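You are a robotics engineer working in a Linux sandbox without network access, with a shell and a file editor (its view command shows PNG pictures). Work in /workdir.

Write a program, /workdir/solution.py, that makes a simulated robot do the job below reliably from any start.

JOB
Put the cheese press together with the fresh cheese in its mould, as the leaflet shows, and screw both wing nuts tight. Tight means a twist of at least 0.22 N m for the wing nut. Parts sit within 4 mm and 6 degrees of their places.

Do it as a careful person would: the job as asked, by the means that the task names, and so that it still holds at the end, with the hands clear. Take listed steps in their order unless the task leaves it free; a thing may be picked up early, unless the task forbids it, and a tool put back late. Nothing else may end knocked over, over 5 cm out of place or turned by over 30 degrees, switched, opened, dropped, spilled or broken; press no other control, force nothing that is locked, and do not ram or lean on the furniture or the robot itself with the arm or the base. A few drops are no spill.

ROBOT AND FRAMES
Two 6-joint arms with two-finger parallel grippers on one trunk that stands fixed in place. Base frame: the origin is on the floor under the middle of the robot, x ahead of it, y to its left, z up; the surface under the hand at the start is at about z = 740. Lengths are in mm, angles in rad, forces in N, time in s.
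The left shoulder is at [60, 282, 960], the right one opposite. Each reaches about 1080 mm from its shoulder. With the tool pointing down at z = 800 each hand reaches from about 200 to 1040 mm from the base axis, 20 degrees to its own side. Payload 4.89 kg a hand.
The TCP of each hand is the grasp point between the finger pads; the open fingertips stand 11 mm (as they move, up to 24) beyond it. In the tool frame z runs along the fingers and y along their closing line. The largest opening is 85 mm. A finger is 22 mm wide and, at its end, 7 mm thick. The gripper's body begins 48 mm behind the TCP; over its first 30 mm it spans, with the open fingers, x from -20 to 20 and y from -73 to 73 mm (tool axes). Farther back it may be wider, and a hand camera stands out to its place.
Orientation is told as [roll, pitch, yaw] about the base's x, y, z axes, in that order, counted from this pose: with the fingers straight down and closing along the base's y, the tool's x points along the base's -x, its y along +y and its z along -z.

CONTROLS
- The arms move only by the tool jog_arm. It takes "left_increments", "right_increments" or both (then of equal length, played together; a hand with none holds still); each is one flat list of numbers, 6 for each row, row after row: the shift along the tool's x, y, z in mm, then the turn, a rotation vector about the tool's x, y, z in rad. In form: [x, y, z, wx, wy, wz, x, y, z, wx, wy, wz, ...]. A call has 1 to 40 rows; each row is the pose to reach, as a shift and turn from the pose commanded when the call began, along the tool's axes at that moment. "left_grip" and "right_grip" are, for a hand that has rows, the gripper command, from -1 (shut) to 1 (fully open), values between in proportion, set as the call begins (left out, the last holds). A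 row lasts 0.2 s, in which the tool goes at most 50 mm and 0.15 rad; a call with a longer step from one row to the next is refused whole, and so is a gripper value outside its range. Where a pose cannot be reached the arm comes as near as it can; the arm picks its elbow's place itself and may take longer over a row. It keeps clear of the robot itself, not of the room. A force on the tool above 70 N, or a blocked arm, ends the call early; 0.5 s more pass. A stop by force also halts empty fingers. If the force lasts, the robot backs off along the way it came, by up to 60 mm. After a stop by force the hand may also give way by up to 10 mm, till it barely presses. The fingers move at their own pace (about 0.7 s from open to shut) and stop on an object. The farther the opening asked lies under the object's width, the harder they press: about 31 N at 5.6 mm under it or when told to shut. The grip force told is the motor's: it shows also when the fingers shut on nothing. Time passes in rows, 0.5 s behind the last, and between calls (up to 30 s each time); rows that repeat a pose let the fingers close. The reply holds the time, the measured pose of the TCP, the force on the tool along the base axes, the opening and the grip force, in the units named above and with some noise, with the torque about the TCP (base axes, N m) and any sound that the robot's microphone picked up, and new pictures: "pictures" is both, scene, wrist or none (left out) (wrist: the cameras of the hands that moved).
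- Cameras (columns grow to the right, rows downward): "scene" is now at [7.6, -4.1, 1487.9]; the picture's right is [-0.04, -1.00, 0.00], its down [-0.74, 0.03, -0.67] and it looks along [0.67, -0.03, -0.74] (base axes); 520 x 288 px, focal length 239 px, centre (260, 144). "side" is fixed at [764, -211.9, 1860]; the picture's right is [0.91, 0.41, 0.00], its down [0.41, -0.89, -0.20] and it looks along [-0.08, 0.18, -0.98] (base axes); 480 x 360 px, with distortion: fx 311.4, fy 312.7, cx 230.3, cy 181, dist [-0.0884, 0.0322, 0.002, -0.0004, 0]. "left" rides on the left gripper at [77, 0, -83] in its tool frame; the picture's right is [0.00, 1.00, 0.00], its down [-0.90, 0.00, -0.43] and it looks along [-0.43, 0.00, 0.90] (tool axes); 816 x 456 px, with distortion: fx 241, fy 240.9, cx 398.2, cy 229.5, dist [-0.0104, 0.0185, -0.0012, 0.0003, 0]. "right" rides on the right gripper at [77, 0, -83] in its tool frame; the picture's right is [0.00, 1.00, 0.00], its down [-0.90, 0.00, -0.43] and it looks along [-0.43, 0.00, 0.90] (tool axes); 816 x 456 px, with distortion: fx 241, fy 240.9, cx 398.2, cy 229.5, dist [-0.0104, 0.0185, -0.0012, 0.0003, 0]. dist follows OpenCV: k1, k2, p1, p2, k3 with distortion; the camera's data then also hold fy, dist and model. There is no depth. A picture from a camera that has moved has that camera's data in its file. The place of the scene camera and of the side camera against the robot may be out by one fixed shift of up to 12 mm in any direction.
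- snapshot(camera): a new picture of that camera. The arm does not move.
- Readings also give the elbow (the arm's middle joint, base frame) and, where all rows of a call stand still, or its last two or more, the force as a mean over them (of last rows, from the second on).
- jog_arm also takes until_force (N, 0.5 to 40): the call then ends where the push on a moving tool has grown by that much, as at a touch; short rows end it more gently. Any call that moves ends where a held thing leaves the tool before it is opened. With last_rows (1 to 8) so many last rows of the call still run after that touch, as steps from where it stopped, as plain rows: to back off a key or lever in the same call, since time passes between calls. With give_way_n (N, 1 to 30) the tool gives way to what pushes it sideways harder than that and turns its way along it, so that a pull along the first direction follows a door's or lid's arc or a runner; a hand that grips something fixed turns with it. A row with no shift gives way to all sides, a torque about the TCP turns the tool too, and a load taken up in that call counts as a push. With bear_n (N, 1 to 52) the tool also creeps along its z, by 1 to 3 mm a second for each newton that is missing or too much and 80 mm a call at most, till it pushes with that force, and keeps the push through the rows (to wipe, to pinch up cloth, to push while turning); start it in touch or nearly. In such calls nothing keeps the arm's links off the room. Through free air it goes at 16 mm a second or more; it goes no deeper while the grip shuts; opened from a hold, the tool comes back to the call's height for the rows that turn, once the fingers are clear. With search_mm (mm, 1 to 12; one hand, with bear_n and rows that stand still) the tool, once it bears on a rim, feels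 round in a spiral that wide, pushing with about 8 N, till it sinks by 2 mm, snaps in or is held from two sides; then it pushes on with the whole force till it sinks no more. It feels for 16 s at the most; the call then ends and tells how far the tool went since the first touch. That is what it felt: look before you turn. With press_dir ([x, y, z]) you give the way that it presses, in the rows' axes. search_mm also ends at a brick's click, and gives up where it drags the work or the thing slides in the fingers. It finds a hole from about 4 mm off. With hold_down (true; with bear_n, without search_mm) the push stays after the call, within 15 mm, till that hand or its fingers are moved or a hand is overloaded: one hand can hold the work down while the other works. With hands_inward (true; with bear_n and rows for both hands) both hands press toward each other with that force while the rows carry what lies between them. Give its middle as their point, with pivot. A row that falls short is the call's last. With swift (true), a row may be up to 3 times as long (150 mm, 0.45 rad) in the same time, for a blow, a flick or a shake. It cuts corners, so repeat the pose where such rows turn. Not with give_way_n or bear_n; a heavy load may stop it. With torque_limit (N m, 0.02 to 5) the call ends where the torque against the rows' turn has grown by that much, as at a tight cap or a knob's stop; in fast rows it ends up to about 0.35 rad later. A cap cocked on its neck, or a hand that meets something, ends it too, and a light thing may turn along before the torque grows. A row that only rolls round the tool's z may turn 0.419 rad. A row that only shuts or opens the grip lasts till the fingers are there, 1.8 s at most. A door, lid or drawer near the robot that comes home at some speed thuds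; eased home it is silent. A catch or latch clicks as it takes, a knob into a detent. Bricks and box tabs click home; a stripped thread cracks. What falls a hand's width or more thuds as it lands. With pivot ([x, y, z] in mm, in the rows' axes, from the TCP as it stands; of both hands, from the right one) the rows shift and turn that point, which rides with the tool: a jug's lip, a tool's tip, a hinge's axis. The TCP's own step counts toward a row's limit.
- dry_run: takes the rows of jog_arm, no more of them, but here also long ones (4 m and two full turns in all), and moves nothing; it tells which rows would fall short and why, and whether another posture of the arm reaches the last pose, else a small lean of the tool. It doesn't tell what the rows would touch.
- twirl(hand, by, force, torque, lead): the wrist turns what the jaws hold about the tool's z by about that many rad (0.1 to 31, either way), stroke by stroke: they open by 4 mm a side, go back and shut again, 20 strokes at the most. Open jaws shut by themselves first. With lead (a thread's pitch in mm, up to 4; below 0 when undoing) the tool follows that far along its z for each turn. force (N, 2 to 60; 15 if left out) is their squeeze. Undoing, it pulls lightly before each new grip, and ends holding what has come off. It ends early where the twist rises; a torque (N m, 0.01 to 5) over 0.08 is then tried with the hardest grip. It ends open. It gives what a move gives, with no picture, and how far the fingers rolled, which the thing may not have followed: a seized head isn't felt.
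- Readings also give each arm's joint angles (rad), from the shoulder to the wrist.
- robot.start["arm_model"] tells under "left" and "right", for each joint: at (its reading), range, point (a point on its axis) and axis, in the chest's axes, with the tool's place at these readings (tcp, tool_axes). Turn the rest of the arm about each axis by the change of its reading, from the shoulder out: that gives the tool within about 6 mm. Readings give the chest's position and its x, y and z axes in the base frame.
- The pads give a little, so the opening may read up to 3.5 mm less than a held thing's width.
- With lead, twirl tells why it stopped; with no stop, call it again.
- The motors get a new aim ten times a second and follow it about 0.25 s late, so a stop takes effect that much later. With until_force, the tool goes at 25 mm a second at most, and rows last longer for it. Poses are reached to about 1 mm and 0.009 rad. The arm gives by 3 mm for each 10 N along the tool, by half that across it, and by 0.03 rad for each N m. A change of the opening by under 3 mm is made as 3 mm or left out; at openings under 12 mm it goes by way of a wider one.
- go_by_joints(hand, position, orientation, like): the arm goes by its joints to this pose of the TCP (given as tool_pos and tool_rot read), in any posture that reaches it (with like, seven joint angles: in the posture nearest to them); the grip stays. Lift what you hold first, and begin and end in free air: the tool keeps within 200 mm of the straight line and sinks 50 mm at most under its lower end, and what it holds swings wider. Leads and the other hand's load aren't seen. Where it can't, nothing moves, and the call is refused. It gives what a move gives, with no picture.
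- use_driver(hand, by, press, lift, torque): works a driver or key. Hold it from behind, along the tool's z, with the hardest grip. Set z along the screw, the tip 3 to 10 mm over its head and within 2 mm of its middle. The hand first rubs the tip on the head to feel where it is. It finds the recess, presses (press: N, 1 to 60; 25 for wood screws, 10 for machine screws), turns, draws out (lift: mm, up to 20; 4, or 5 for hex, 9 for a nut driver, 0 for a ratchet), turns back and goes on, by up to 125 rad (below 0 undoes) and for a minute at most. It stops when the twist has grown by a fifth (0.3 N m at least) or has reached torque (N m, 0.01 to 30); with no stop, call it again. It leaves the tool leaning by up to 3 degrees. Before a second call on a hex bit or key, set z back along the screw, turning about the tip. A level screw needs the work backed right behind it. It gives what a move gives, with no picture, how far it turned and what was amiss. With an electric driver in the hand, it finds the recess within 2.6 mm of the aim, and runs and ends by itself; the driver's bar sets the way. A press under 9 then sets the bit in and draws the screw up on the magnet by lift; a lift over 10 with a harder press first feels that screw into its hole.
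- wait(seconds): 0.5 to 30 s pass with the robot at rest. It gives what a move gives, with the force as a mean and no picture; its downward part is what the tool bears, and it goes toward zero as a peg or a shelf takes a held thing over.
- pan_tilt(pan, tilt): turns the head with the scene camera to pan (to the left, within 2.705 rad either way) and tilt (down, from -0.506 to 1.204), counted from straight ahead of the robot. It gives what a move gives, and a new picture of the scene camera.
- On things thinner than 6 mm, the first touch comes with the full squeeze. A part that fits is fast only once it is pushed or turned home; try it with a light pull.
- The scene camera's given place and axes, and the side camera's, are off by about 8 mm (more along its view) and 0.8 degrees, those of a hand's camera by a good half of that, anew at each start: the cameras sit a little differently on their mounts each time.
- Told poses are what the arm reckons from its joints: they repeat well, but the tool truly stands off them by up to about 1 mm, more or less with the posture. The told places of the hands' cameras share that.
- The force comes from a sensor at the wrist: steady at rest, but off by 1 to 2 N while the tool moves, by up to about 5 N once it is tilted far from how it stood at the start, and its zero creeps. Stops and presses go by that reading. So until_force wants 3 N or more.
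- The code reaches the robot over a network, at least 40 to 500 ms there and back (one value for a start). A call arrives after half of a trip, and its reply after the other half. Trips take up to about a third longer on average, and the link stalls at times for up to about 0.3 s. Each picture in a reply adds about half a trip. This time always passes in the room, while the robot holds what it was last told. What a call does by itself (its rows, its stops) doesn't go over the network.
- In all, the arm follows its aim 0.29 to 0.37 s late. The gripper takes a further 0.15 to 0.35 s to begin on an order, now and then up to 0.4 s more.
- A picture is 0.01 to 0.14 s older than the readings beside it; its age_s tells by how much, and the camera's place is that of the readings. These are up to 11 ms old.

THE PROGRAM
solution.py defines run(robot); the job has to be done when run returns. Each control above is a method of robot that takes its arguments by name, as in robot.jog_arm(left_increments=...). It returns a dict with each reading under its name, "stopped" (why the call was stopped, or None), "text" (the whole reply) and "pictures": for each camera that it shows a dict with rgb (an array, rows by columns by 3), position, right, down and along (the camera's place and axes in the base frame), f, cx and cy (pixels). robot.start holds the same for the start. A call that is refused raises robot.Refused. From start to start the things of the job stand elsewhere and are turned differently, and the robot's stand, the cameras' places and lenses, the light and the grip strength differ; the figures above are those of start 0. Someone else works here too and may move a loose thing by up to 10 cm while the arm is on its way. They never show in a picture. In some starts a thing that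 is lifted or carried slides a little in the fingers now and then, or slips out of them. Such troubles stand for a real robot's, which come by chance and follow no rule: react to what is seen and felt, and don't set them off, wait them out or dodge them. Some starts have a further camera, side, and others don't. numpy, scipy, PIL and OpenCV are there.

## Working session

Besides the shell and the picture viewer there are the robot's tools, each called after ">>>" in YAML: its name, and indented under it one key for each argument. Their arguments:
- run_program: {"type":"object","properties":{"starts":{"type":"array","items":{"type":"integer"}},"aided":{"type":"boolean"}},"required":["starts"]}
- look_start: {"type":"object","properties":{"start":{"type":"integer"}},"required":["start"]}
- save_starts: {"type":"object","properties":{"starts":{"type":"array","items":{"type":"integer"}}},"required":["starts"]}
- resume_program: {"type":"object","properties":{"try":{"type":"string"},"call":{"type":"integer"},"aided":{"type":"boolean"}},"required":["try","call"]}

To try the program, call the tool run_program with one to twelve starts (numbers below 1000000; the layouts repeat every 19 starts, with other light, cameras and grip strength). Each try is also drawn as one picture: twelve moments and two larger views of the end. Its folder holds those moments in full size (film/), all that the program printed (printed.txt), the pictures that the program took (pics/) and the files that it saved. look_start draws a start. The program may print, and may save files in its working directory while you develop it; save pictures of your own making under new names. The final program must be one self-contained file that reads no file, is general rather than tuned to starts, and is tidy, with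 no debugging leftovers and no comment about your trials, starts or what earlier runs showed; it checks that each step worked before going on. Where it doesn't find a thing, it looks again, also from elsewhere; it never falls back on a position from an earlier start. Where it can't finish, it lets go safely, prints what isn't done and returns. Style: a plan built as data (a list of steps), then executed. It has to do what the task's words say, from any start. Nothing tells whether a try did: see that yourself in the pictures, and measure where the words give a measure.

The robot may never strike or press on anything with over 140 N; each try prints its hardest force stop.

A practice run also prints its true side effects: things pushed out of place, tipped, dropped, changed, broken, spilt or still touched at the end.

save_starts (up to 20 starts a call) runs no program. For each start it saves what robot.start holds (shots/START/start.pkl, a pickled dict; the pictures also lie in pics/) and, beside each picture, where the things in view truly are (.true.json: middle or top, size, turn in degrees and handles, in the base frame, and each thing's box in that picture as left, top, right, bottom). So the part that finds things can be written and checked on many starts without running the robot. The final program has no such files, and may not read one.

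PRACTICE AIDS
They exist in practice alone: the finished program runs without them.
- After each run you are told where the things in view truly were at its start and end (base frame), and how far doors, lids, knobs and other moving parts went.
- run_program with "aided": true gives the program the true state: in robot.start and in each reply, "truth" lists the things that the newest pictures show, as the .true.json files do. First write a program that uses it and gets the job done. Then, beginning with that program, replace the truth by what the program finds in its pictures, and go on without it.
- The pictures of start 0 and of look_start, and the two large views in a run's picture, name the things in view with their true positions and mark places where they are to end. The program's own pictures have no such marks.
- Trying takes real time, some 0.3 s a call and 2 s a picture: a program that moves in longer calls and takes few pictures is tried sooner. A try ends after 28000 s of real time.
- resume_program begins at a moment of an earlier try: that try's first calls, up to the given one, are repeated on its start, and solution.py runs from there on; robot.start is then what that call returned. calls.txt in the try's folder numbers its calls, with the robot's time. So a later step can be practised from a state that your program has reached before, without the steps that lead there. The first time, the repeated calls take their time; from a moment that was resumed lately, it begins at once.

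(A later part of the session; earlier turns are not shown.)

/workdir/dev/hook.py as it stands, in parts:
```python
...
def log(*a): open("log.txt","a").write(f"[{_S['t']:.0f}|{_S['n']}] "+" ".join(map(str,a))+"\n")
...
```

>>> run_program:
  starts: [57,58,59,60,61,63]
  aided: true

```text
start 57: the program ran to its end; ended at 1637 s after 687 calls; force stops 0; side effects: none; picture: runs/024_start57/film.png
truly, at the start (base frame, mm): cheese press base middle [656.0, 26.0, 858.0], turned -92.0 degrees; whey tray middle [510.0, 240.0, 750.0], turned 108.0 degrees; mould strainer middle [557.0, 424.0, 749.0], turned 1.0 degrees; cheese mould middle [779.0, 424.0, 772.0], turned -50.0 degrees; fresh cheese middle [634.0, 234.0, 768.0], turned 109.0 degrees; press follower middle [821.0, 142.0, 757.0], turned -160.0 degrees; pusher block middle [526.0, -291.0, 763.0], turned -12.0 degrees; press bar middle [506.0, -84.0, 749.0], turned 83.0 degrees; spring spacer middle [649.0, -256.0, 747.0], turned -176.0 degrees; press spring middle [602.0, -129.0, 759.0], turned -169.0 degrees; brass collar middle [518.0, -394.0, 744.0], turned -38.0 degrees; spring spacer middle [605.0, -449.0, 747.0], turned 38.0 degrees; press spring middle [787.0, -9.0, 759.0], turned 156.0 degrees; brass collar middle [522.0, -466.0, 744.0], turned -50.0 degrees; wing nut middle [586.0, -186.0, 749.0], turned 87.0 degrees; wing nut middle [636.0, -323.0, 749.0], turned -37.0 degrees
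truly, at the end (base frame, mm): cheese press base middle [646.0, 35.0, 858.0], turned -101.0 degrees; whey tray middle [645.0, 36.0, 781.0], turned 79.0 degrees; mould strainer middle [646.0, 35.0, 783.0], turned -6.0 degrees; cheese mould middle [647.0, 35.0, 811.0], turned -55.0 degrees; fresh cheese middle [645.0, 36.0, 799.0], turned 64.0 degrees; press follower middle [647.0, 36.0, 837.0], turned -168.0 degrees; pusher block middle [646.0, 37.0, 853.0], turned -21.0 degrees; press bar middle [645.0, 35.0, 885.0], turned 79.0 degrees; spring spacer middle [629.0, -48.0, 902.0], turned 98.0 degrees; press spring middle [630.0, -46.0, 928.0], turned -175.0 degrees; brass collar middle [630.0, -48.0, 950.0], turned -90.0 degrees; spring spacer middle [662.0, 119.0, 901.0], turned 67.0 degrees; press spring middle [660.0, 118.0, 927.0], turned 146.0 degrees; brass collar middle [662.0, 119.0, 950.0], turned -18.0 degrees; wing nut middle [629.0, -48.0, 966.0], turned 66.0 degrees; wing nut middle [662.0, 119.0, 966.0], turned 169.0 degrees
[889]   trouble: the wing nut is no longer where it was seen
[1637] The press is put together and both wing nuts are tight.

start 58: the program ran to its end; ended at 1732 s after 724 calls; force stops 0; side effects: none; picture: runs/024_start58/film.png
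truly, at the start (base frame, mm): cheese press base middle [565.0, -25.0, 858.0], turned 93.0 degrees; whey tray middle [762.0, -98.0, 750.0], turned -121.0 degrees; mould strainer middle [566.0, 162.0, 749.0], turned -2.0 degrees; cheese mould middle [684.0, 314.0, 772.0], turned -100.0 degrees; fresh cheese middle [694.0, 38.0, 761.0], turned -96.0 degrees; press follower middle [812.0, 224.0, 757.0], turned -131.0 degrees; pusher block middle [644.0, -234.0, 763.0], turned -79.0 degrees; press bar middle [499.0, -308.0, 749.0], turned -89.0 degrees; spring spacer middle [568.0, -294.0, 747.0], turned 85.0 degrees; press spring middle [654.0, -516.0, 759.0], turned -128.0 degrees; brass collar middle [638.0, -376.0, 744.0], turned 143.0 degrees; spring spacer middle [644.0, -173.0, 747.0], turned 168.0 degrees; press spring middle [658.0, -577.0, 759.0], turned -30.0 degrees; brass collar middle [617.0, -462.0, 744.0], turned 101.0 degrees; wing nut middle [554.0, -486.0, 749.0], turned -46.0 degrees; wing nut middle [510.0, -566.0, 749.0], turned -165.0 degrees
truly, at the end (base frame, mm): cheese press base middle [573.0, -39.0, 858.0], turned 83.0 degrees; whey tray middle [573.0, -40.0, 781.0], turned -97.0 degrees; mould strainer middle [572.0, -40.0, 783.0], turned -22.0 degrees; cheese mould middle [573.0, -40.0, 811.0], turned -110.0 degrees; fresh cheese middle [573.0, -39.0, 799.0], turned -75.0 degrees; press follower middle [573.0, -39.0, 837.0], turned 176.0 degrees; pusher block middle [573.0, -38.0, 853.0], turned -101.0 degrees; press bar middle [573.0, -39.0, 885.0], turned -97.0 degrees; spring spacer middle [583.0, 46.0, 901.0], turned 65.0 degrees; press spring middle [562.0, -123.0, 927.0], turned -139.0 degrees; brass collar middle [564.0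, -124.0, 950.0], turned 135.0 degrees; spring spacer middle [563.0, -123.0, 901.0], turned 150.0 degrees; press spring middle [582.0, 47.0, 927.0], turned -168.0 degrees; brass collar middle [582.0, 46.0, 950.0], turned 48.0 degrees; wing nut middle [563.0, -123.0, 966.0], turned -159.0 degrees; wing nut middle [583.0, 46.0, 966.0], turned 117.0 degrees
[322]   trouble: the follower is no longer where it was seen
[759]   trouble: it has slipped out of the fingers
[876]   trouble: the wing nut is no longer where it was seen
[973]   trouble: it has slipped out of the fingers
[1732] The press is put together and both wing nuts are tight.

start 59: the program ran to its end; ended at 1443 s after 632 calls; force stops 0; side effects: none; picture: runs/024_start59/film.png
truly, at the start (base frame, mm): cheese press base middle [739.0, -9.0, 858.0], turned 1.0 degrees; whey tray middle [589.0, 250.0, 750.0], turned -80.0 degrees; mould strainer middle [560.0, 378.0, 749.0], turned -107.0 degrees; cheese mould middle [773.0, 358.0, 772.0], turned -37.0 degrees; fresh cheese middle [771.0, 131.0, 768.0], turned 119.0 degrees; press follower middle [888.0, 326.0, 757.0], turned 34.0 degrees; pusher block middle [682.0, -265.0, 763.0], turned -62.0 degrees; press bar middle [527.0, -243.0, 749.0], turned 83.0 degrees; spring spacer middle [663.0, -133.0, 747.0], turned 140.0 degrees; press spring middle [560.0, -107.0, 759.0], turned -163.0 degrees; brass collar middle [620.0, -405.0, 744.0], turned -85.0 degrees; spring spacer middle [549.0, 11.0, 747.0], turned -145.0 degrees; press spring middle [569.0, -404.0, 759.0], turned 114.0 degrees; brass collar middle [684.0, -408.0, 744.0], turned -148.0 degrees; wing nut middle [696.0, -454.0, 749.0], turned -178.0 degrees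; wing nut middle [591.0, -511.0, 749.0], turned -41.0 degrees
truly, at the end (base frame, mm): cheese press base middle [720.0, -17.0, 858.0], turned 3.0 degrees; whey tray middle [721.0, -16.0, 781.0], turned -87.0 degrees; mould strainer middle [721.0, -15.0, 783.0], turned -106.0 degrees; cheese mould middle [722.0, -16.0, 811.0], turned -33.0 degrees; fresh cheese middle [719.0, -15.0, 799.0], turned 88.0 degrees; press follower middle [723.0, -16.0, 837.0], turned 79.0 degrees; pusher block middle [722.0, -17.0, 853.0], turned -62.0 degrees; press bar middle [721.0, -17.0, 885.0], turned 2.0 degrees; spring spacer middle [806.0, -14.0, 902.0], turned 135.0 degrees; press spring middle [804.0, -14.0, 928.0], turned -151.0 degrees; brass collar middle [636.0, -21.0, 950.0], turned -116.0 degrees; spring spacer middle [636.0, -20.0, 901.0], turned -151.0 degrees; press spring middle [636.0, -20.0, 927.0], turned 93.0 degrees; brass collar middle [806.0, -12.0, 950.0], turned -151.0 degrees; wing nut middle [805.0, -13.0, 966.0], turned 121.0 degrees; wing nut middle [636.0, -21.0, 966.0], turned -164.0 degrees
[950]   trouble: the wing nut is no longer where it was seen
[1443] The press is put together and both wing nuts are tight.

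start 60: the program ran to its end; ended at 1435 s after 631 calls; force stops 0; side effects: none; picture: runs/024_start60/film.png
truly, at the start (base frame, mm): cheese press base middle [651.0, 32.0, 858.0], turned -84.0 degrees; whey tray middle [556.0, 285.0, 750.0], turned 67.0 degrees; mould strainer middle [534.0, 438.0, 749.0], turned -177.0 degrees; cheese mould middle [835.0, 292.0, 772.0], turned -24.0 degrees; fresh cheese middle [804.0, -34.0, 761.0], turned -129.0 degrees; press follower middle [720.0, 388.0, 757.0], turned -16.0 degrees; pusher block middle [590.0, -242.0, 763.0], turned 70.0 degrees; press bar middle [496.0, -245.0, 749.0], turned -91.0 degrees; spring spacer middle [494.0, -428.0, 747.0], turned 19.0 degrees; press spring middle [567.0, -385.0, 759.0], turned 10.0 degrees; brass collar middle [489.0, -37.0, 744.0], turned -152.0 degrees; spring spacer middle [642.0, -312.0, 747.0], turned 152.0 degrees; press spring middle [568.0, -440.0, 759.0], turned 41.0 degrees; brass collar middle [571.0, -338.0, 744.0], turned 78.0 degrees; wing nut middle [578.0, -169.0, 749.0], turned 173.0 degrees; wing nut middle [647.0, -168.0, 749.0], turned -134.0 degrees
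truly, at the end (base frame, mm): cheese press base middle [650.0, 32.0, 858.0], turned -84.0 degrees; whey tray middle [651.0, 31.0, 781.0], turned 6.0 degrees; mould strainer middle [650.0, 30.0, 783.0], turned -177.0 degrees; cheese mould middle [651.0, 31.0, 811.0], turned -67.0 degrees; fresh cheese middle [648.0, 30.0, 799.0], turned -111.0 degrees; press follower middle [650.0, 31.0, 837.0], turned -15.0 degrees; pusher block middle [650.0, 32.0, 853.0], turned 70.0 degrees; press bar middle [650.0, 32.0, 885.0], turned -84.0 degrees; spring spacer middle [641.0, 117.0, 901.0], turned 69.0 degrees; press spring middle [660.0, -54.0, 928.0], turned 9.0 degrees; brass collar middle [659.0, -54.0, 950.0], turned -156.0 degrees; spring spacer middle [658.0, -53.0, 902.0], turned 149.0 degrees; press spring middle [641.0, 116.0, 927.0], turned 106.0 degrees; brass collar middle [641.0, 116.0, 950.0], turned 45.0 degrees; wing nut middle [659.0, -53.0, 966.0], turned -153.0 degrees; wing nut middle [641.0, 116.0, 966.0], turned -115.0 degrees
[1435] The press is put together and both wing nuts are tight.

start 61: the program ran to its end; ended at 440 s after 204 calls; force stops 0; side effects: none; picture: runs/024_start61/film.png
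truly, at the start (base frame, mm): cheese press base middle [732.0, 44.0, 858.0], turned -44.0 degrees; whey tray middle [542.0, 277.0, 750.0], turned -90.0 degrees; mould strainer middle [637.0, 418.0, 749.0], turned 175.0 degrees; cheese mould middle [824.0, 244.0, 772.0], turned 39.0 degrees; fresh cheese middle [513.0, 141.0, 761.0], turned 9.0 degrees; press follower middle [824.0, 386.0, 757.0], turned -7.0 degrees; pusher block middle [525.0, 31.0, 763.0], turned 51.0 degrees; press bar middle [523.0, -230.0, 749.0], turned -82.0 degrees; spring spacer middle [636.0, -167.0, 747.0], turned 166.0 degrees; press spring middle [461.0, -227.0, 759.0], turned -120.0 degrees; brass collar middle [462.0, 60.0, 744.0], turned -173.0 degrees; spring spacer middle [616.0, -118.0, 747.0], turned -1.0 degrees; press spring middle [530.0, -79.0, 759.0], turned -31.0 degrees; brass collar middle [621.0, -323.0, 744.0], turned -85.0 degrees; wing nut middle [562.0, -492.0, 749.0], turned -6.0 degrees; wing nut middle [625.0, -269.0, 749.0], turned -14.0 degrees
truly, at the end (base frame, mm): cheese press base middle [731.0, 44.0, 858.0], turned -44.0 degrees; whey tray middle [731.0, 44.0, 781.0], turned -44.0 degrees; mould strainer middle [666.0, -51.0, 749.0], turned 151.0 degrees; cheese mould middle [592.0, -35.0, 780.0], turned 34.0 degrees; fresh cheese middle [513.0, 141.0, 761.0], turned 9.0 degrees; press follower middle [824.0, 386.0, 757.0], turned -7.0 degrees; pusher block middle [525.0, 31.0, 763.0], turned 51.0 degrees; press bar middle [523.0, -230.0, 749.0], turned -82.0 degrees; spring spacer middle [636.0, -167.0, 747.0], turned 166.0 degrees; press spring middle [461.0, -227.0, 759.0], turned -120.0 degrees; brass collar middle [462.0, 60.0, 744.0],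 turned -173.0 degrees; spring spacer middle [616.0, -118.0, 747.0], turned -1.0 degrees; press spring middle [530.0, -79.0, 759.0], turned -31.0 degrees; brass collar middle [621.0, -323.0, 744.0], turned -85.0 degrees; wing nut middle [562.0, -492.0, 749.0], turned -6.0 degrees; wing nut middle [625.0, -269.0, 749.0], turned -14.0 degrees
[246]   trouble: the strainer can't be made out
[284]   trouble: the strainer can't be made out
[306]   trouble: the mould is no longer where it was seen
[332]   trouble: the mould is no longer where it was seen
[364]   trouble: the mould was not between the fingers (73 mm)
[432]   trouble: the mould was not between the fingers (73 mm)
[440] Not done: stand the mould in the strainer; put the cheese into the mould; lay the follower on the cheese; set the pusher block over the follower's knob; slide the bar down both rods; slide a spacer onto a rod; slide a spacer onto a rod; slide a spring onto a rod; slide a spring onto a rod; slide a collar onto a rod; slide a collar onto a rod; screw a wing nut down a rod; screw a wing nut down a rod; tighten both wing nuts.

start 63: the program ran to its end; ended at 2050 s after 798 calls; force stops 0; side effects: none; picture: runs/024_start63/film.png
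truly, at the start (base frame, mm): cheese press base middle [700.0, -15.0, 858.0], turned -90.0 degrees; whey tray middle [589.0, 231.0, 750.0], turned -105.0 degrees; mould strainer middle [658.0, 384.0, 749.0], turned 166.0 degrees; cheese mould middle [892.0, 383.0, 772.0], turned 148.0 degrees; fresh cheese middle [778.0, 337.0, 761.0], turned 136.0 degrees; press follower middle [864.0, 154.0, 757.0], turned -45.0 degrees; pusher block middle [844.0, -10.0, 763.0], turned -176.0 degrees; press bar middle [513.0, -421.0, 749.0], turned 90.0 degrees; spring spacer middle [584.0, 36.0, 747.0], turned -129.0 degrees; press spring middle [503.0, -180.0, 759.0], turned 151.0 degrees; brass collar middle [636.0, -167.0, 744.0], turned -87.0 degrees; spring spacer middle [536.0, -266.0, 747.0], turned -13.0 degrees; press spring middle [578.0, -334.0, 759.0], turned -146.0 degrees; brass collar middle [587.0, -147.0, 744.0], turned -170.0 degrees; wing nut middle [652.0, -489.0, 749.0], turned 85.0 degrees; wing nut middle [591.0, -265.0, 749.0], turned 10.0 degrees
truly, at the end (base frame, mm): cheese press base middle [700.0, -16.0, 858.0], turned -89.0 degrees; whey tray middle [700.0, -17.0, 781.0], turned -89.0 degrees; mould strainer middle [701.0, -18.0, 783.0], turned 148.0 degrees; cheese mould middle [700.0, -18.0, 811.0], turned -167.0 degrees; fresh cheese middle [702.0, -18.0, 799.0], turned 137.0 degrees; press follower middle [700.0, -17.0, 837.0], turned -43.0 degrees; pusher block middle [700.0, -16.0, 853.0], turned -158.0 degrees; press bar middle [700.0, -17.0, 885.0], turned 90.0 degrees; spring spacer middle [701.0, -101.0, 902.0], turned -135.0 degrees; press spring middle [701.0, -100.0, 928.0], turned 148.0 degrees; brass collar middle [702.0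, -100.0, 950.0], turned -92.0 degrees; spring spacer middle [699.0, 69.0, 901.0], turned -25.0 degrees; press spring middle [700.0, 68.0, 927.0], turned -173.0 degrees; brass collar middle [698.0, 69.0, 950.0], turned 156.0 degrees; wing nut middle [699.0, 69.0, 966.0], turned -128.0 degrees; wing nut middle [701.0, -101.0, 966.0], turned 33.0 degrees
[266]   trouble: the strainer has not gone home
[765]   trouble: it has slipped out of the fingers
[2050] The press is put together and both wing nuts are tight.
```

```bash
cd /workdir; cat dev/s5.py; for s in 57 58; do (cd dev; OMP_NUM_THREADS=1 python s5.py "024_start$s" 2>&1 | cut -c1-400 | tail -12); done
```

```text
import pickle,sys,glob,numpy as np
for d in sorted(glob.glob('/workdir/runs/'+sys.argv[1])):
    L=pickle.load(open(d+'/looks.pkl','rb'))['looks']; last=None; out=[]
    for l in L:
        b=[t for t in l['truth'] if t['name']=='cheese press base']
        if b:
            c=np.r_[b[0]['centre'][:2],b[0]['yaw']]
            if last is None or np.abs(c-last).max()>1.5: out.append(f"{l['n']}:{c.astype(int).tolist()}"); last=c
    print(d[-7:],' '.join(out))
start57 5:[656, 26, -92] 615:[644, 36, -98] 650:[646, 36, -99] 677:[645, 35, -101]
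start58 5:[565, -25, 93] 559:[573, -39, 84]
```

```bash
cd /workdir && awk '/set the strainer/{f=1} f' runs/024_start61/log.txt | cut -c1-190 | head -48
```

```text
[138|56] - set the strainer into the tray
[152|62]   refit strainer shift [1.6 0.8 0.2] q [1.13, 1.0] err [0.1 0.1 0.4] tilt 0.0/0
[157|65]   gripped strainer left w 77.2 f 28.5 at [637.1 418.1 762.4   0.    0. ] place [729.6  42.3 797.8  -0.    0. ] merit 1
[168|68]   held strainer shift [-0.2  0.6  0.2] turn [-0.  -0.1  0. ] q 0.90 err [-0.   0.5  0.6] tilt 0.7/0 w 77.2
[170|70]   held strainer shift [-0.3  0.7  0.4] turn [-0.  -0.4  0. ] q 0.86 err [0.6 0.8 0.1] tilt 0.6/0 w 77.2
[170|70]   refit press base shift [ 0.9  1.3 -0.9] q [0.5, 0.89] err [ 0.   0.5 -0.1] tilt 0.0/0 dyaw -0.1
[170|70]   refit whey tray shift [-1.1  1.   0.8] q [0.98, 1.04] err [-0.5  0.6  0.7] tilt 0.0/0 dyaw 0.2
[178|73]   lower short -0.5 F [ 0.8 -0.1  0.1] off [ 0.1 -0.2 -0.5] stop
[184|79]   refit press base shift [-0.2 -0.2 -0.1] q [0.82, 0.85] err [-0.1  0.3 -0.3] tilt 0.0/0 dyaw -0.1
[184|79]   refit strainer shift [-0.1  0.1 -0.7] q [0.77, 0.75] err [ 0.3  0.2 -0.2] tilt 0.8/0
[184|79]   seated strainer off [-1.5 -0.1] z 35.1 
[184|79] - stand the mould in the strainer
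[192|84]   refit mould shift [ 1.3 -0.1 -0.1] q [1.07, 1.06] err [-0.4  0.3  0.3] tilt 0.0/0
[198|87]   gripped mould left w 68.0 f 28.3 at [823.6 244.3 801.1  -0.8   0. ] place [729.3  44.2 840.6  -1.6   0. ] merit -1
[206|90]   held mould shift [ 0.7 -0.   9.9] turn [ 0.6 -0.2 -0. ] q 0.56 err [-0.8  0.9  5.9] tilt 0.4/1 w 67.5
[209|92]   held mould shift [ 0.3  0.1 11.3] turn [ 0.7  0.1 -0. ] q 0.62 err [-0.7  0.8  5. ] tilt 0.4/1 w 67.5
[211|94]   held mould shift [ 0.3  0.1 11.5] turn [ 0.7  0.1 -0. ] q 0.58 err [-0.3  0.4  4.9] tilt 0.9/1 w 67.5
[211|94]   refit press base shift [-0.6 -0.7  0.4] q [0.9, 0.65, 0.93] err [-0.7 -0.4  0.1] tilt 0.0/0 dyaw -0.0
[211|94]   refit strainer shift [-0.2  0.2  0.2] q [0.93, 0.53, 0.31] err [-0.5 -0.3  0.4] tilt 0.0/0
[218|97]   lower short 4.0 F [0.4 0.  0. ] off [ 0.1 -0.3  4. ] stop
[235|98]    > jog_arm {'bear_n': 5, 'search_mm': 3.5} pos [731.   42.8 856.8] F [-0.3  0.8  4.2] T [0.02, 0.03, 0.04] w 67.5  the left tool went since the first touch: [2.0, -0.3, -0.4]
[237|99]   lower short 3.5 F [0.4 0.1 0.4] off [0.1 0.  3.5] stop
[241|102]   held mould shift [ 0.6  0.3 10.8] turn [ 0.2  0.4 -0. ] q 0.51 err [0.1 1.1 4.7] tilt 0.5/1 w 67.5
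[244|104]   held mould shift [ 0.4  0.4 11.2] turn [ 0.3  0.5 -0. ] q 0.58 err [-0.4  0.3  5. ] tilt 0.6/1 w 67.5
[246|106]   held mould shift [ 0.4  0.4 11.3] turn [ 0.3  0.5 -0. ] q 0.47 err [-0.6  1.   4.1] tilt 0.6/0 w 67.5
[246|106]   refit press base shift [ 0.1 -0.  -0.1] q [0.91, 0.64, 0.95] err [-0.6 -0.4  0. ] tilt 0.0/0 dyaw -0.0
[246|106]   refit strainer shift [ 3.  -4.6 -0.1] q [0.01, 0.0, 0.03] err [67.6 79.  19.3] tilt 0.0/27
[246|106]   trouble: the strainer can't be made out
[252|109]   held mould shift [ 0.4  0.4 11.3] turn [ 0.3  0.6 -0. ] q 0.62 err [-0.8  1.3  4.4] tilt 0.5/1 w 67.5
[257|111]   lower short 4.0 F [0.9 0.1 0. ] off [0.4 0.4 4. ] stop
[268|118]   refit mould shift [-0.3 -0.1 -0.1] q [1.17, 1.09] err [-0.2  0.6  0.2] tilt 0.0/0
[274|121]   gripped mould left w 67.5 f 29.3 at [798.8 184.6 800.9   0.    0. ] place [728.6  43.7 841.2  -0.    0. ] merit 3
[279|124]   held mould shift [-0.2  0.7  0.2] turn [-0.1  0.2  0. ] q 0.78 err [ 0.1  0.9 -0. ] tilt 0.4/0 w 67.1
[282|126]   held mould shift [-0.2  0.7  0.3] turn [-0.   0.2  0. ] q 0.78 err [-0.2  0.3  0.1] tilt 0.4/0 w 67.1
[284|128]   held mould shift [-0.2  0.7  0.4] turn [-0.1  0.2  0. ] q 0.64 err [-0.   0.1 -0.2] tilt 0.4/0 w 67.1
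[284|128]   refit press base shift [ 0.4  0.6 -0. ] q [0.86, 0.55, 0.82] err [-0.2  0.2  0. ] tilt 0.0/0 dyaw -0.0
[284|128]   refit strainer shift [ 3.7  0.4 -0.1] q [0.01, 0.0, 0.0] err [68.7 84.7 19.3] tilt 0.0/27
[284|128]   trouble: the strainer can't be made out
[290|131]   held mould shift [-0.1  0.7 -0. ] turn [0.  0.2 0. ] q 1.16 err [-0.7  0.3  0.5] tilt 0.5/0 w 67.1
[293|132]    > jog_arm {} pos [597.6 -36.1 815.3] F [-1.5  0.   9.1] T [-0.33, -0.09, -0.04] w 67.1  
[294|133]   lower short 13.4 F [-0.2  0.6 -0.9] off [-0.3  0.1 13.4] stop
[306|140]   refit mould shift [-6.1  0.9  0.4] q [0.66, 0.29] err [-5.   0.8 -8.4] tilt 0.0/17
[306|140]   trouble: the mould is no longer where it was seen
[323|149]   hunted mould [588.8 -32.6 772.2] err [-8.2  2.4 -8.8] tilt 0.0/17
[332|154]   refit mould shift [ 0.4 -0.4  0.2] q [0.89, 0.29] err [-7.8  2.1 -8.6] tilt 0.0/17
[332|154]   trouble: the mould is no longer where it was seen
[349|163]   hunted mould [589.1 -32.2 772.2] err [-7.9  2.8 -8.8] tilt 0.0/17
[358|168]   refit mould shift [ 0.5 -4.2  0.6] q [0.91, 0.36] err [-7.3 -1.5 -8.2] tilt 0.0/17
```

```bash
cd /workdir && show(){ awk -F'[][|]' -v a=$2 -v b=$3 '$3>=a && $3<=b' runs/$1/log.txt | cut -c1-${4:-200}; }; show 024_start57 575 690 175 | grep -v "refit"; echo; show 024_start58 500 560 190 | grep -v "held\|refit"
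```

```text
[1246|577]   turned 3.14 z 960.1 T 0.05 F [-1.2 -4.4  2.7] w 43.3 
[1258|581]   turned 3.14 z 959.4 T 0.03 F [-1.3 -4.5  0.4] w 43.3 
[1270|585]   turned 3.14 z 958.8 T -0.01 F [-0.9 -4.1  0.2] w 43.3 
[1280|589]   turned 3.14 z 958.2 T 0.01 F [-1.5 -1.6  0.4] w 43.3 
[1291|593]   turned 3.14 z 957.6 T 0.01 F [-1.7 -4.1  0.4] w 43.3 
[1303|597]   turned 3.14 z 956.9 T 0.02 F [-1.2 -1.8  0.6] w 43.3 
[1313|601]   turned 3.14 z 956.3 T 0.03 F [-1.7 -4.7  0.2] w 43.3 
[1326|605]   turned 3.14 z 955.7 T 0.03 F [-2.  -1.8  0.3] w 43.3 
[1336|609]   turned 3.14 z 955.1 T -0.02 F [-1.6 -1.5  0.3] w 43.3 
[1340|611] - tighten both wing nuts
[1362|620]   gripped wing nut left w 43.3 f 37.4 at [657.  118.8 982.8  -1.9   0. ] place [659.  112.1 984.    1.3   0. ] merit 1
[1364|621]    > wait {'seconds': 0.5} pos [ 359.  -328.4 1129.8] F [ 0.6 -1.   0.5] T [0.12, 0.07, -0.01] w 52.8  
[1496|644]    > jog_arm {'torque_limit': 0.26} pos [659.1 121.8 982.8] F [2.4 9.1 3.8] T [0.07, -0.06, 0.03] w 43.3  
[1497|645]    > jog_arm {'torque_limit': 0.28} pos [659.6 122.6 981.8] F [-0.6  3.1 -0.6] T [0.02, 0.02, 0.03] w 43.3 stopped in row 4 (left hand): the torque grew by the amou
[1497|645]   turned 0.15 z 952.0 T 0.03 F [-0.6  3.1 -0.6] w 43.3 stop
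[1500|647]   twist_home True [657.  118.8 952. ]
[1515|655]   gripped wing nut left w 43.3 f 37.2 at [634.8 -47.6 981.2  -0.4   0. ] place [634.  -48.  982.3  -0.3   0. ] merit -0
[1516|656]    > wait {'seconds': 0.5} pos [ 359.1 -328.5 1129.8] F [-0.2 -1.1  0.5] T [0.15, -0.04, -0.01] w 52.8  
[1608|672]    > jog_arm {'torque_limit': 0.33} pos [632.5 -50.2 981.4] F [-2.2  0.3 -0.7] T [-0.03, -0.02, -0.13] w 43.3 stopped in row 11 (left hand): the torque grew by the 
[1608|672]   turned 0.75 z 951.1 T -0.13 F [-2.2  0.3 -0.7] w 43.3 stop
[1611|674]   twist_home True [634.8 -47.6 951.1]
[1625|682]   gripped wing nut left w 43.3 f 34.0 at [661.8 115.8 979.7  -1.8   0. ] place [660.7 119.1 980.1   1.3   0. ] merit 0
[1626|683]    > wait {'seconds': 0.5} pos [ 359.  -328.4 1129.8] F [ 1.  -1.7  0.7] T [0.24, 0.12, -0.02] w 52.8  
[1628|684]    > jog_arm {'torque_limit': 0.32} pos [661.6 115.7 979.4] F [-0.9 -1.  -0.3] T [0.13, -0.1, -0.16] w 43.3 stopped in row 3 (left hand): the torque grew by the amo
[1628|684]   turned 0.15 z 950.8 T -0.16 F [-0.9 -1.  -0.3] w 43.3 stop
[1631|686]   twist_home True [661.8 115.8 950.8]
[1631|686] - take the hands clear
[1637|687] The press is put together and both wing nuts are tight.
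[1637|687] real 3085 cpu 66

[1041|504]   gripped wing nut right w 43.2 f 30.7 at [ 578.8 -336.4  768.7    2.2    0. ] place [ 574.8 -108.8  989.3    2.1    0. ] merit -0
[1060|514]   lower short 13.6 F [ 0.2  0.1 -0.9] off [ 0.5 -0.6 13.6] stop
[1072|515]    > jog_arm {'bear_n': 5, 'search_mm': 3.5} pos [ 566.7 -119.9  990.5] F [5.2 5.6 1.7] T [0.02, -0.18, -0.34] w 43.2  the right tool went since the first touch: [-1.4, -9.7, 0.1]
[1074|516]   lower short 0.5 F [ 4.2  3.  -1.1] off [ 0.6 -0.4  0.5] stop
[1079|517]    > jog_arm {'bear_n': 4} pos [ 566.4 -120.3  989.4] F [6.1 3.5 3.8] T [0.18, -0.17, -0.02] w 43.2  
[1093|522]   turned 3.14 z 960.2 T 0.0 F [-1.4 -4.1 -0.1] w 43.2 
[1103|526]   turned 3.14 z 959.6 T 0.01 F [-1.4 -3.8  0. ] w 43.2 
[1114|530]   turned 3.14 z 959.0 T 0.01 F [-1.8 -3.8 -0.4] w 43.2 
[1125|534]   turned 3.14 z 958.3 T 0.0 F [-1.1 -3.5  0.3] w 43.2 
[1136|538]   turned 3.14 z 957.7 T -0.02 F [-1.6 -3.8  0.1] w 43.2 
[1148|542]   turned 3.14 z 957.1 T -0.02 F [-1.3 -4.9  0.1] w 43.2 
[1159|546]   turned 3.14 z 956.5 T 0.01 F [ 0.3 -4.5  0. ] w 43.2 
[1171|550]   turned 3.14 z 955.8 T 0.0 F [-2.4 -7.6  3.2] w 43.2 
[1183|554]   turned 3.14 z 955.2 T 0.02 F [-3.  -7.1  2.3] w 43.2 
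[1187|556] - screw a wing nut down a rod
```

```bash
cd /workdir && cat > dev/lg <<'EOF'
#!/bin/bash
# lg RUN FROM TO [width]
awk -F'[][|]' -v a=$2 -v b=$3 '$3>=a && $3<=b' /workdir/runs/$1/log.txt | cut -c1-${4:-170}
EOF
chmod +x dev/lg; for s in 57 58 59 63; do echo == $s; grep -B3 -A2 "trouble" runs/024_start$s/log.txt | cut -c1-165; done
```

```text
== 57
[863|419]   held wing nut shift [0.1 1.1 0.2] turn [-0.1  0.1 -0.2] q 0.53 err [-1.1 -1.8 -1.1] tilt 90.4/90 dyaw 13.1 w 43.3
[869|421]   lower short 0.8 F [-0.6 -0.2  1. ] off [0.7 0.1 0.8] stop
[889|430]   refit wing nut shift [3.  4.7 0.6] q [0.37, 0.23] err [ 1.4  1.1 -0.7] tilt 90.4/90 dyaw 9.1
[889|430]   trouble: the wing nut is no longer where it was seen
[910|440]   hunted wing nut [ 582.2 -190.4  749.5] err [ 0.2  1.6 -0.5] tilt 90.2/90 dyaw 0.2
[921|445]   refit wing nut shift [ 0.4 -0.1  0.5] q [0.66, 0.59] err [0.6 1.5 0.1] tilt 90.2/90 dyaw 1.2
== 58
[306|142]   seated cheese off [-0.9 -0.2] z 40.2 
[306|142] - lay the follower on the cheese
[322|148]   refit follower shift [-5.5  4.1 -0. ] q [0.0, 0.0] err [-28.9  52.9  -0.9] tilt 0.0/0
[322|148]   trouble: the follower is no longer where it was seen
[336|156]   hunted follower [834.9 175.7 755.9] err [-0.1  0.7 -1.1] tilt 0.0/0
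[344|161]   refit follower shift [ 0.7 -0.   0. ] q [0.68, 0.66] err [ 0.6  0.7 -1.1] tilt 0.0/0
--
[752|362]   refit collar shift [0.  0.6 0.4] q [0.96, 0.91] err [-0.8 -0.1 -0. ] tilt 0.0/0
[757|365]   gripped collar right w 26.0 f 30.5 at [ 616.2 -462.1  765.4    1.3    0. ] place [560.4  60.2 972.2   1.3   0. ] merit -2
[759|366]    > jog_arm {} pos [ 616.3 -461.9  795.7] F [-0.5 -0.5 -0.2] T [0.09, -0.09, -0.04] w 16.1 stopped in row 4 (right hand): the held thing left the tool; th
[759|366]   trouble: it has slipped out of the fingers
[778|375]   hunted collar [ 616.  -462.1  744.2] err [-1.  -0.1  0.2] tilt 0.0/0
[788|380]   refit collar shift [ 0.1  0.3 -0.6] q [1.0, 0.91] err [-0.9  0.2 -0.3] tilt 0.0/0
--
[861|413]   held wing nut shift [0.7 0.  0.2] turn [-0.2  1.7  0.2] q 0.52 err [-0.1  0.3  1.1] tilt 88.6/82 dyaw -11.6 w 43.2
[865|415]   lower short 3.8 F [ 0.  -0.3  0.3] off [0.2 0.  3.8] stop
[876|422]   refit wing nut shift [-1.4 -2.9 -0.9] q [0.18, 0.22] err [-0.5  0.   0.9] tilt 88.6/90 dyaw 22.9
[876|422]   trouble: the wing nut is no longer where it was seen
[896|431]   hunted wing nut [ 558.2 -477.6  749. ] err [ 0.2  0.4 -1. ] tilt 91.6/90 dyaw -8.4
[908|436]   refit wing nut shift [ 0.1 -0.1  0.8] q [0.79, 0.71] err [ 0.3  0.4 -0.2] tilt 91.6/90 dyaw -7.3
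--
[963|466]   refit wing nut shift [-1.3  0.1  0.1] q [0.46, 0.55] err [-1.   0.2 -0.6] tilt 0.0/0 dyaw 0.6
[969|469]   gripped wing nut right w 43.2 f 30.8 at [ 558.  -475.8  768.3    0.5    0. ] place [ 574.8 -108.8  989.3    0.5    0. ] merit -2
[973|471]    > jog_arm {} pos [ 556.8 -298.3  799.1] F [-0.3 -0.3 -0.5] T [0.09, -0.06, -0.04] w 32.9 stopped in row 10 (right hand): the held thing left the tool; t
[973|471]   trouble: it has slipped out of the fingers
[992|480]   hunted wing nut [ 586.3 -325.8  749.8] err [-0.7  0.2 -0.2] tilt 91.5/90 dyaw -9.1
[1003|485]   refit wing nut shift [-0.1 -0.  -0. ] q [0.69, 0.75] err [-0.8  0.2 -0.2] tilt 91.5/90 dyaw -8.9
== 59
[933|464]   held wing nut shift [-0.5 -0.2 -0.2] turn [-0.   0.   0.1] q 0.67 err [ 1.8 -0.3  0.6] tilt 89.8/90 dyaw -20.0 w 43.1
[938|466]   lower short 0.7 F [-0.8 -0.7  2.3] off [ 0.  -0.   0.7] stop
[950|473]   refit wing nut shift [-0.1  3.1  0.2] q [0.36, 0.25] err [ 1.3  0.1 -0.1] tilt 89.9/90 dyaw -2.1
[950|473]   trouble: the wing nut is no longer where it was seen
[969|482]   hunted wing nut [ 590.  -400.9  750.1] err [1.  0.1 0.1] tilt 88.8/90 dyaw -6.9
[980|487]   refit wing nut shift [0.3 0.2 0.1] q [0.69, 0.65] err [1.3 0.3 0.2] tilt 88.8/90 dyaw -3.3
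== 63
[254|100]   gripped strainer left w 76.8 f 33.5 at [698.4 -14.  795.2  -2.4   0. ] place [698.3 -14.1 795.2  -2.4   0. ] merit 3
[266|107]   refit press base shift [-0.1 -0.1  0. ] q [0.77, 0.76] err [-0.5 -1.3 -2. ] tilt 0.0/0 dyaw -0.0
[266|107]   refit strainer shift [-0.4  0.3  3.4] q [0.61, 0.64] err [-0.8 -0.3 -1.9] tilt 0.6/0
[266|107]   trouble: the strainer has not gone home
[274|113]   refit strainer shift [ 0.2 -0.   0.1] q [0.6, 0.6] err [-0.6 -0.4 -1.8] tilt 0.6/0
[281|116]   gripped strainer left w 76.3 f 32.2 at [699.4 -18.4 795.2  -2.4   0. ] place [699.8 -13.1 791.7  -2.4   0. ] merit 2
--
[756|340]   refit bar shift [ 0.3 -0.5 -0. ] q [1.05, 1.05] err [1.  0.  0.2] tilt 0.0/0 dyaw 0.1
[763|343]   gripped bar right w 36.0 f 35.6 at [ 621.6 -395.3  767.     0.8    0. ] place [699.5  -0.9 902.7   1.6   0. ] merit -8
[765|344]    > jog_arm {} pos [ 621.6 -395.   797.2] F [-0.5  0.9  0.1] T [-0.14, -0.07, -0.01] w 25.9 stopped in row 4 (right hand): the held thing left the tool; t
[765|344]   trouble: it has slipped out of the fingers
[787|353]   hunted bar [ 612.2 -406.   749.3] err [1.2 0.  0.3] tilt 0.0/0 dyaw 0.4
[800|358]   refit bar shift [-0.1  0.   0.1] q [1.09, 1.03] err [1.1 0.  0.4] tilt 0.0/0 dyaw 0.3
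```

```bash
cd /workdir && awk '/set the whey tray/{f=1} /slide the bar/{f=0} f' runs/024_start63/log.txt | grep -v "press base" | cut -c1-150 | head -90
```

```text
[130|45] - set the whey tray between the pins of the base
[147|51]   refit whey tray shift [-2.1  0.8 -0.7] q [1.19, 1.17] err [-1.3  1.4 -0.2] tilt 0.0/0 dyaw -0.3
[154|54]   gripped whey tray left w 2.9 f 36.2 at [535.1 246.8 772.9   1.3   0. ] place [646.2 -13.8 803.6   1.6   0. ] merit 2
[164|57]   held whey tray shift [0.9 0.6 2.9] turn [0.3 0.1 0.4] q 1.00 err [-0.4  1.  -3. ] tilt 0.3/1 dyaw -0.2 w 2.9
[166|59]   held whey tray shift [0.8 0.4 3.6] turn [0.8 0.3 0.6] q 1.02 err [-0.1  1.7 -3.3] tilt 0.9/1 dyaw -0.5 w 2.9
[175|62]   lower short -2.3 F [-0.4 -1.1  0.7] off [-0.2 -0.9 -2.3] 
[185|68]   refit whey tray shift [-1.8  0.5 -2.8] q [1.09, 1.07] err [-1.5  0.6 -1.2] tilt 0.9/0 dyaw -0.2
[185|68]   seated whey tray off [-1.8 -0.2] z 28.2 yaw -0.2
[185|68] - set the strainer into the tray
[199|74]   refit strainer shift [ 0.1 -0.4 -1.3] q [1.13, 1.06] err [-0.  -0.5 -1.6] tilt 0.0/0
[207|77]   gripped strainer left w 76.8 f 33.4 at [658.  383.5 760.4  -2.1   0. ] place [697.5 -13.4 795.9  -2.4   0. ] merit 2
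[220|81]   held strainer shift [0.2 0.8 0.1] turn [ 0.4 -0.8  0. ] q 0.76 err [-0.1 -0.2 -2.1] tilt 1.0/0 w 76.8
[222|83]   held strainer shift [0.2 0.8 0.4] turn [ 0.2 -0.4  0. ] q 0.70 err [-0.3 -1.1 -2. ] tilt 0.6/0 w 76.8
[222|83]   refit whey tray shift [ 2.1  3.5 -0.4] q [0.82, 1.09] err [ 0.3 -0.3 -1.7] tilt 0.0/0 dyaw 0.1
[232|86]   lower short -0.5 F [0.5 0.3 0.8] off [-0.1 -0.1 -0.5] stop
[240|92]   refit strainer shift [-1.4  1.6  2. ] q [0.61, 0.63] err [-0.7 -0.1 -1.8] tilt 0.7/0
[240|92]   seated strainer off [-1.1  4.7] z 33.7 
[247|97]   refit strainer shift [-0.  -2.5  1.4] q [0.63, 0.63] err [-0.6 -0.  -1.9] tilt 0.0/0
[254|100]   gripped strainer left w 76.8 f 33.5 at [698.4 -14.  795.2  -2.4   0. ] place [698.3 -14.1 795.2  -2.4   0. ] merit 3
[266|107]   refit strainer shift [-0.4  0.3  3.4] q [0.61, 0.64] err [-0.8 -0.3 -1.9] tilt 0.6/0
[266|107]   trouble: the strainer has not gone home
[274|113]   refit strainer shift [ 0.2 -0.   0.1] q [0.6, 0.6] err [-0.6 -0.4 -1.8] tilt 0.6/0
[281|116]   gripped strainer left w 76.3 f 32.2 at [699.4 -18.4 795.2  -2.4   0. ] place [699.8 -13.1 791.7  -2.4   0. ] merit 2
[287|119]   held strainer shift [0.4 0.8 0.2] turn [-0.  0.  0.] q 0.80 err [-0.2 -0.2 -2. ] tilt 0.5/0 w 76.0
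[289|121]   held strainer shift [0.3 0.8 0.5] turn [-0.  -0.1  0. ] q 0.70 err [-0.7 -0.6 -1.7] tilt 0.6/0 w 76.0
[289|121]   refit whey tray shift [ 0.4 -3.   2. ] q [0.86, 1.05] err [ 0.1  0.1 -3.1] tilt 0.0/0 dyaw -0.1
[298|124]   lower short 1.4 F [-0.2  0.   1.2] off [0.4 0.  1.4] stop
[306|130]   refit strainer shift [-0.9  0.5  1.3] q [0.63, 0.64] err [-0.2 -0.6 -1.8] tilt 0.8/0
[306|130]   seated strainer off [0.2 0.7] z 35.1 
[306|130] - stand the mould in the strainer
[319|135]   refit mould shift [ 1.4  1.4 -1.1] q [1.02, 0.99] err [ 0.3  0.9 -1.5] tilt 0.0/0
[327|138]   gripped mould left w 67.6 f 33.4 at [890.6 383.9 801.1   0.   -0.2] place [698.5 -16.8 840.9   0.8  -0.2] merit -5
[340|142]   held mould shift [-0.   0.8  0. ] turn [ 0.1 -0.2 -0. ] q 0.83 err [-0.8  0.4 -1.2] tilt 0.7/0 w 67.6
[343|144]   held mould shift [-0.   0.8  0. ] turn [ 0.  -0.2 -0. ] q 0.81 err [-0.8  0.9 -1.7] tilt 0.5/1 w 67.6
[343|144]   refit strainer shift [-0.4 -0.9 -0.1] q [0.59, 0.28] err [-0.1  1.2 -1.7] tilt 0.0/0
[352|147]   lower short 0.3 F [-0.1  0.   0.8] off [-0.1 -0.1  0.3] stop
[361|153]   refit mould shift [0.1 0.7 0.3] q [1.09, 1.01] err [-0.1  1.7 -1.4] tilt 0.5/0
[361|153]   seated mould off [-0.1  0.3] z 40.3 
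[361|153] - put the cheese into the mould
[372|158]   refit cheese shift [ 1.3  0.4 -1.1] q [1.08, 1.1] err [ 1.   0.2 -2.2] tilt 0.7/0
[379|161]   gripped cheese left w 56.4 f 3.1 at [779.  337.2 783.2  -0.8   0. ] place [699.9 -13.3 864.   -0.8   0. ] merit 3
[387|164]   held cheese shift [0.1 0.7 0.5] turn [-0.5 -0.6 -0. ] q 0.84 err [ 0.5  0.6 -2.6] tilt 1.2/0 w 56.4
[391|166]   held cheese shift [-0.6  0.4  0.6] turn [-1.   2.5  0. ] q 0.83 err [ 1.5 -1.  -2.8] tilt 2.1/0 w 56.4
[394|168]   held cheese shift [-0.7  0.5  0.6] turn [-1.2  2.5  0.1] q 0.85 err [ 1.5 -0.2 -2.1] tilt 2.1/0 w 56.4
[394|168]   refit mould shift [ 0.2  0.4 -0.4] q [0.84, 0.92, 0.87] err [ 0.9  0.9 -2.4] tilt 0.0/0
[403|171]   lower short 0.5 F [ 0.   0.1 -0.3] off [ 0.4 -0.2  0.5] 
[412|177]   refit cheese shift [ 3.7  2.3 -0.1] q [0.6, 0.58] err [ 0.9  0.8 -2.4] tilt 0.0/0
[412|177]   seated cheese off [4.3 2.8] z 39.7 
[420|182]   refit mould shift [1.7 1.1 0.4] q [0.91, 1.11] err [ 0.5  0.8 -1.9] tilt 0.0/0
[427|185]   gripped mould left w 67.2 f 32.5 at [702.5 -13.2 838.9  -0.8   0. ] place [700.7 -14.3 838.5  -0.8   0. ] merit 3
[438|192]   refit cheese shift [-0.8 -0.3 -0.5] q [0.59, 0.63] err [ 0.2  0.4 -2.3] tilt 0.0/0
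[438|192]   seated cheese off [3.5 2.5] z 39.8 
[446|197]   refit mould shift [0.7 0.6 0.2] q [0.95, 1.12] err [ 0.9  0.5 -1.6] tilt 0.0/0
[455|200]   gripped mould left w 67.2 f 39.3 at [701.9 -13.5 839.2  -0.8   0. ] place [701.1 -14.1 839.   -0.8   0. ] merit 3
[466|207]   refit cheese shift [-0.8 -0.6 -0.7] q [0.62, 0.66] err [ 0.5  0.7 -2.4] tilt 0.0/0
[466|207]   seated cheese off [2.7 1.9] z 39.8 
[474|212]   refit mould shift [ 0.6  0.3 -0. ] q [0.96, 1.1] err [ 0.1  0.4 -1.7] tilt 0.0/0
[482|215]   gripped mould left w 67.2 f 32.1 at [701.1 -14.6 839.   -0.8   0. ] place [700.7 -14.9 839.1  -0.8   0. ] merit 2
[492|222]   refit cheese shift [-0.7 -0.4 -0.6] q [0.59, 0.64] err [ 0.8  0.5 -2.4] tilt 0.0/0
[492|222]   seated cheese off [2.  1.5] z 39.9 
[502|227]   refit mould shift [ 0.8  0.1 -0. ] q [0.96, 1.08] err [-0.7 -0.7 -1.8] tilt 0.0/0
[510|230]   gripped mould left w 67.2 f 31.5 at [699.3 -15.7 839.   -2.4   0. ] place [699.7 -14.9 839.   -2.4   0. ] merit 3
[520|237]   refit cheese shift [ 0.5 -0.8 -0.6] q [0.64, 0.68] err [-0.1 -0.3 -2.6] tilt 0.0/0
[520|237]   seated cheese off [2.5 0.7] z 39.8 
[520|237] - lay the follower on the cheese
[534|243]   refit follower shift [ 0.6  0.9 -1.1] q [0.71, 0.63] err [-1.1  1.6 -1.1] tilt 0.0/0
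[542|246]   gripped follower left w 18.0 f 37.6 at [862.9 155.6 785.    0.8   0. ] place [698.8 -16.4 866.1   0.8   0. ] merit 2
[551|249]   held follower shift [-0.8  0.   3.1] turn [-0.  -0.5 -0. ] q 0.54 err [ 0.9  1.8 -3.3] tilt 0.5/0 w 18.0
[554|251]   held follower shift [-0.8  0.   3.1] turn [0.  0.3 0. ] q 0.46 err [ 0.8  2.1 -3.7] tilt 0.6/0 w 18.0
[557|253]   held follower shift [-0.7  0.1  3. ] turn [ 0.2  0.1 -0. ] q 0.56 err [ 0.8  1.6 -3.6] tilt 0.2/0 w 18.0
[557|253]   refit mould shift [-0.2 -0.4 -0.4] q [0.93, 0.9, 0.68] err [-1.   1.2 -1.9] tilt 0.0/0
[567|256]   lower short -2.2 F [0.1 0.5 2.2] off [ 0.5 -0.5 -2.2] 
[576|262]   refit follower shift [-1.5  0.2  0.1] q [0.53, 0.55] err [-0.8  1.2 -1.8] tilt 0.8/0
[576|262]   seated follower off [-1.9 -1.2] z 82.1 
[576|262] - set the pusher block over the follower's knob
[596|268]   refit pusher block shift [ 2.3 -1.9  0.4] q [0.86, 0.5] err [1.2 0.  0.2] tilt 0.0/0
[603|271]   gripped pusher block right w 39.6 f 33.8 at [845.2 -10.  790.5   2.1   0. ] place [698.2 -14.8 880.6   2.4   0. ] merit 0
[610|274]   held pusher block shift [-1.6 -0.3 -0.4] turn [ 0.1 -0.8  0. ] q 0.91 err [ 1.1 -0.7  0.2] tilt 1.0/0 w 39.6
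[613|276]   held pusher block shift [-1.5 -0.3 -0.4] turn [-0.  -0.8  0. ] q 0.80 err [ 0.7 -0.9  1.1] tilt 0.8/1 w 39.6
[616|278]   held pusher block shift [-1.5 -0.3 -0.5] turn [-0.  -0.8  0. ] q 0.67 err [ 1.1 -1.5  0.4] tilt 0.8/1 w 39.6
[616|278]   refit follower shift [0.6 0.2 0.4] q [0.57, 0.57, 0.43] err [ 0.9 -0.5  1. ] tilt 0.0/0
[626|281]   lower short -0.3 F [-0.6  0.3  2.1] off [-0.5  0.1 -0.3] stop
[635|287]   refit pusher block shift [ 0.9 -1.9 -0.1] q [0.67, 0.66] err [ 1.5 -1.4  1.5] tilt 0.5/0
[635|287]   seated pusher block off [-0.7 -2.8] z 92.4 
[654|293]   refit pusher block shift [-0.7  0.9 -0.8] q [0.71, 0.78] err [-0.7  1.1 -1.7] tilt 0.0/0
[661|296]   gripped pusher block left w 39.6 f 33.4 at [698.3 -15.9 880.6   0.8   0. ] place [700.5 -18.4 883.8   0.8   0. ] merit 3
[673|303]   refit pusher block shift [-0.9  0.8 -0.8] q [0.78, 0.79] err [-0.1  1.4 -2.2] tilt 0.4/0
[673|303]   seated pusher block off [-2.1  1.4] z 91.6 
[687|309]   refit pusher block shift [ 0.6  0.3 -0. ] q [0.68, 0.79] err [ 0.3  0.  -2.4] tilt 0.0/0
[695|312]   gripped pusher block left w 39.6 f 32.9 at [698.3 -14.  880.   -2.4   0. ] place [697.9 -12.6 880.1  -2.4   0. ] merit 3
```

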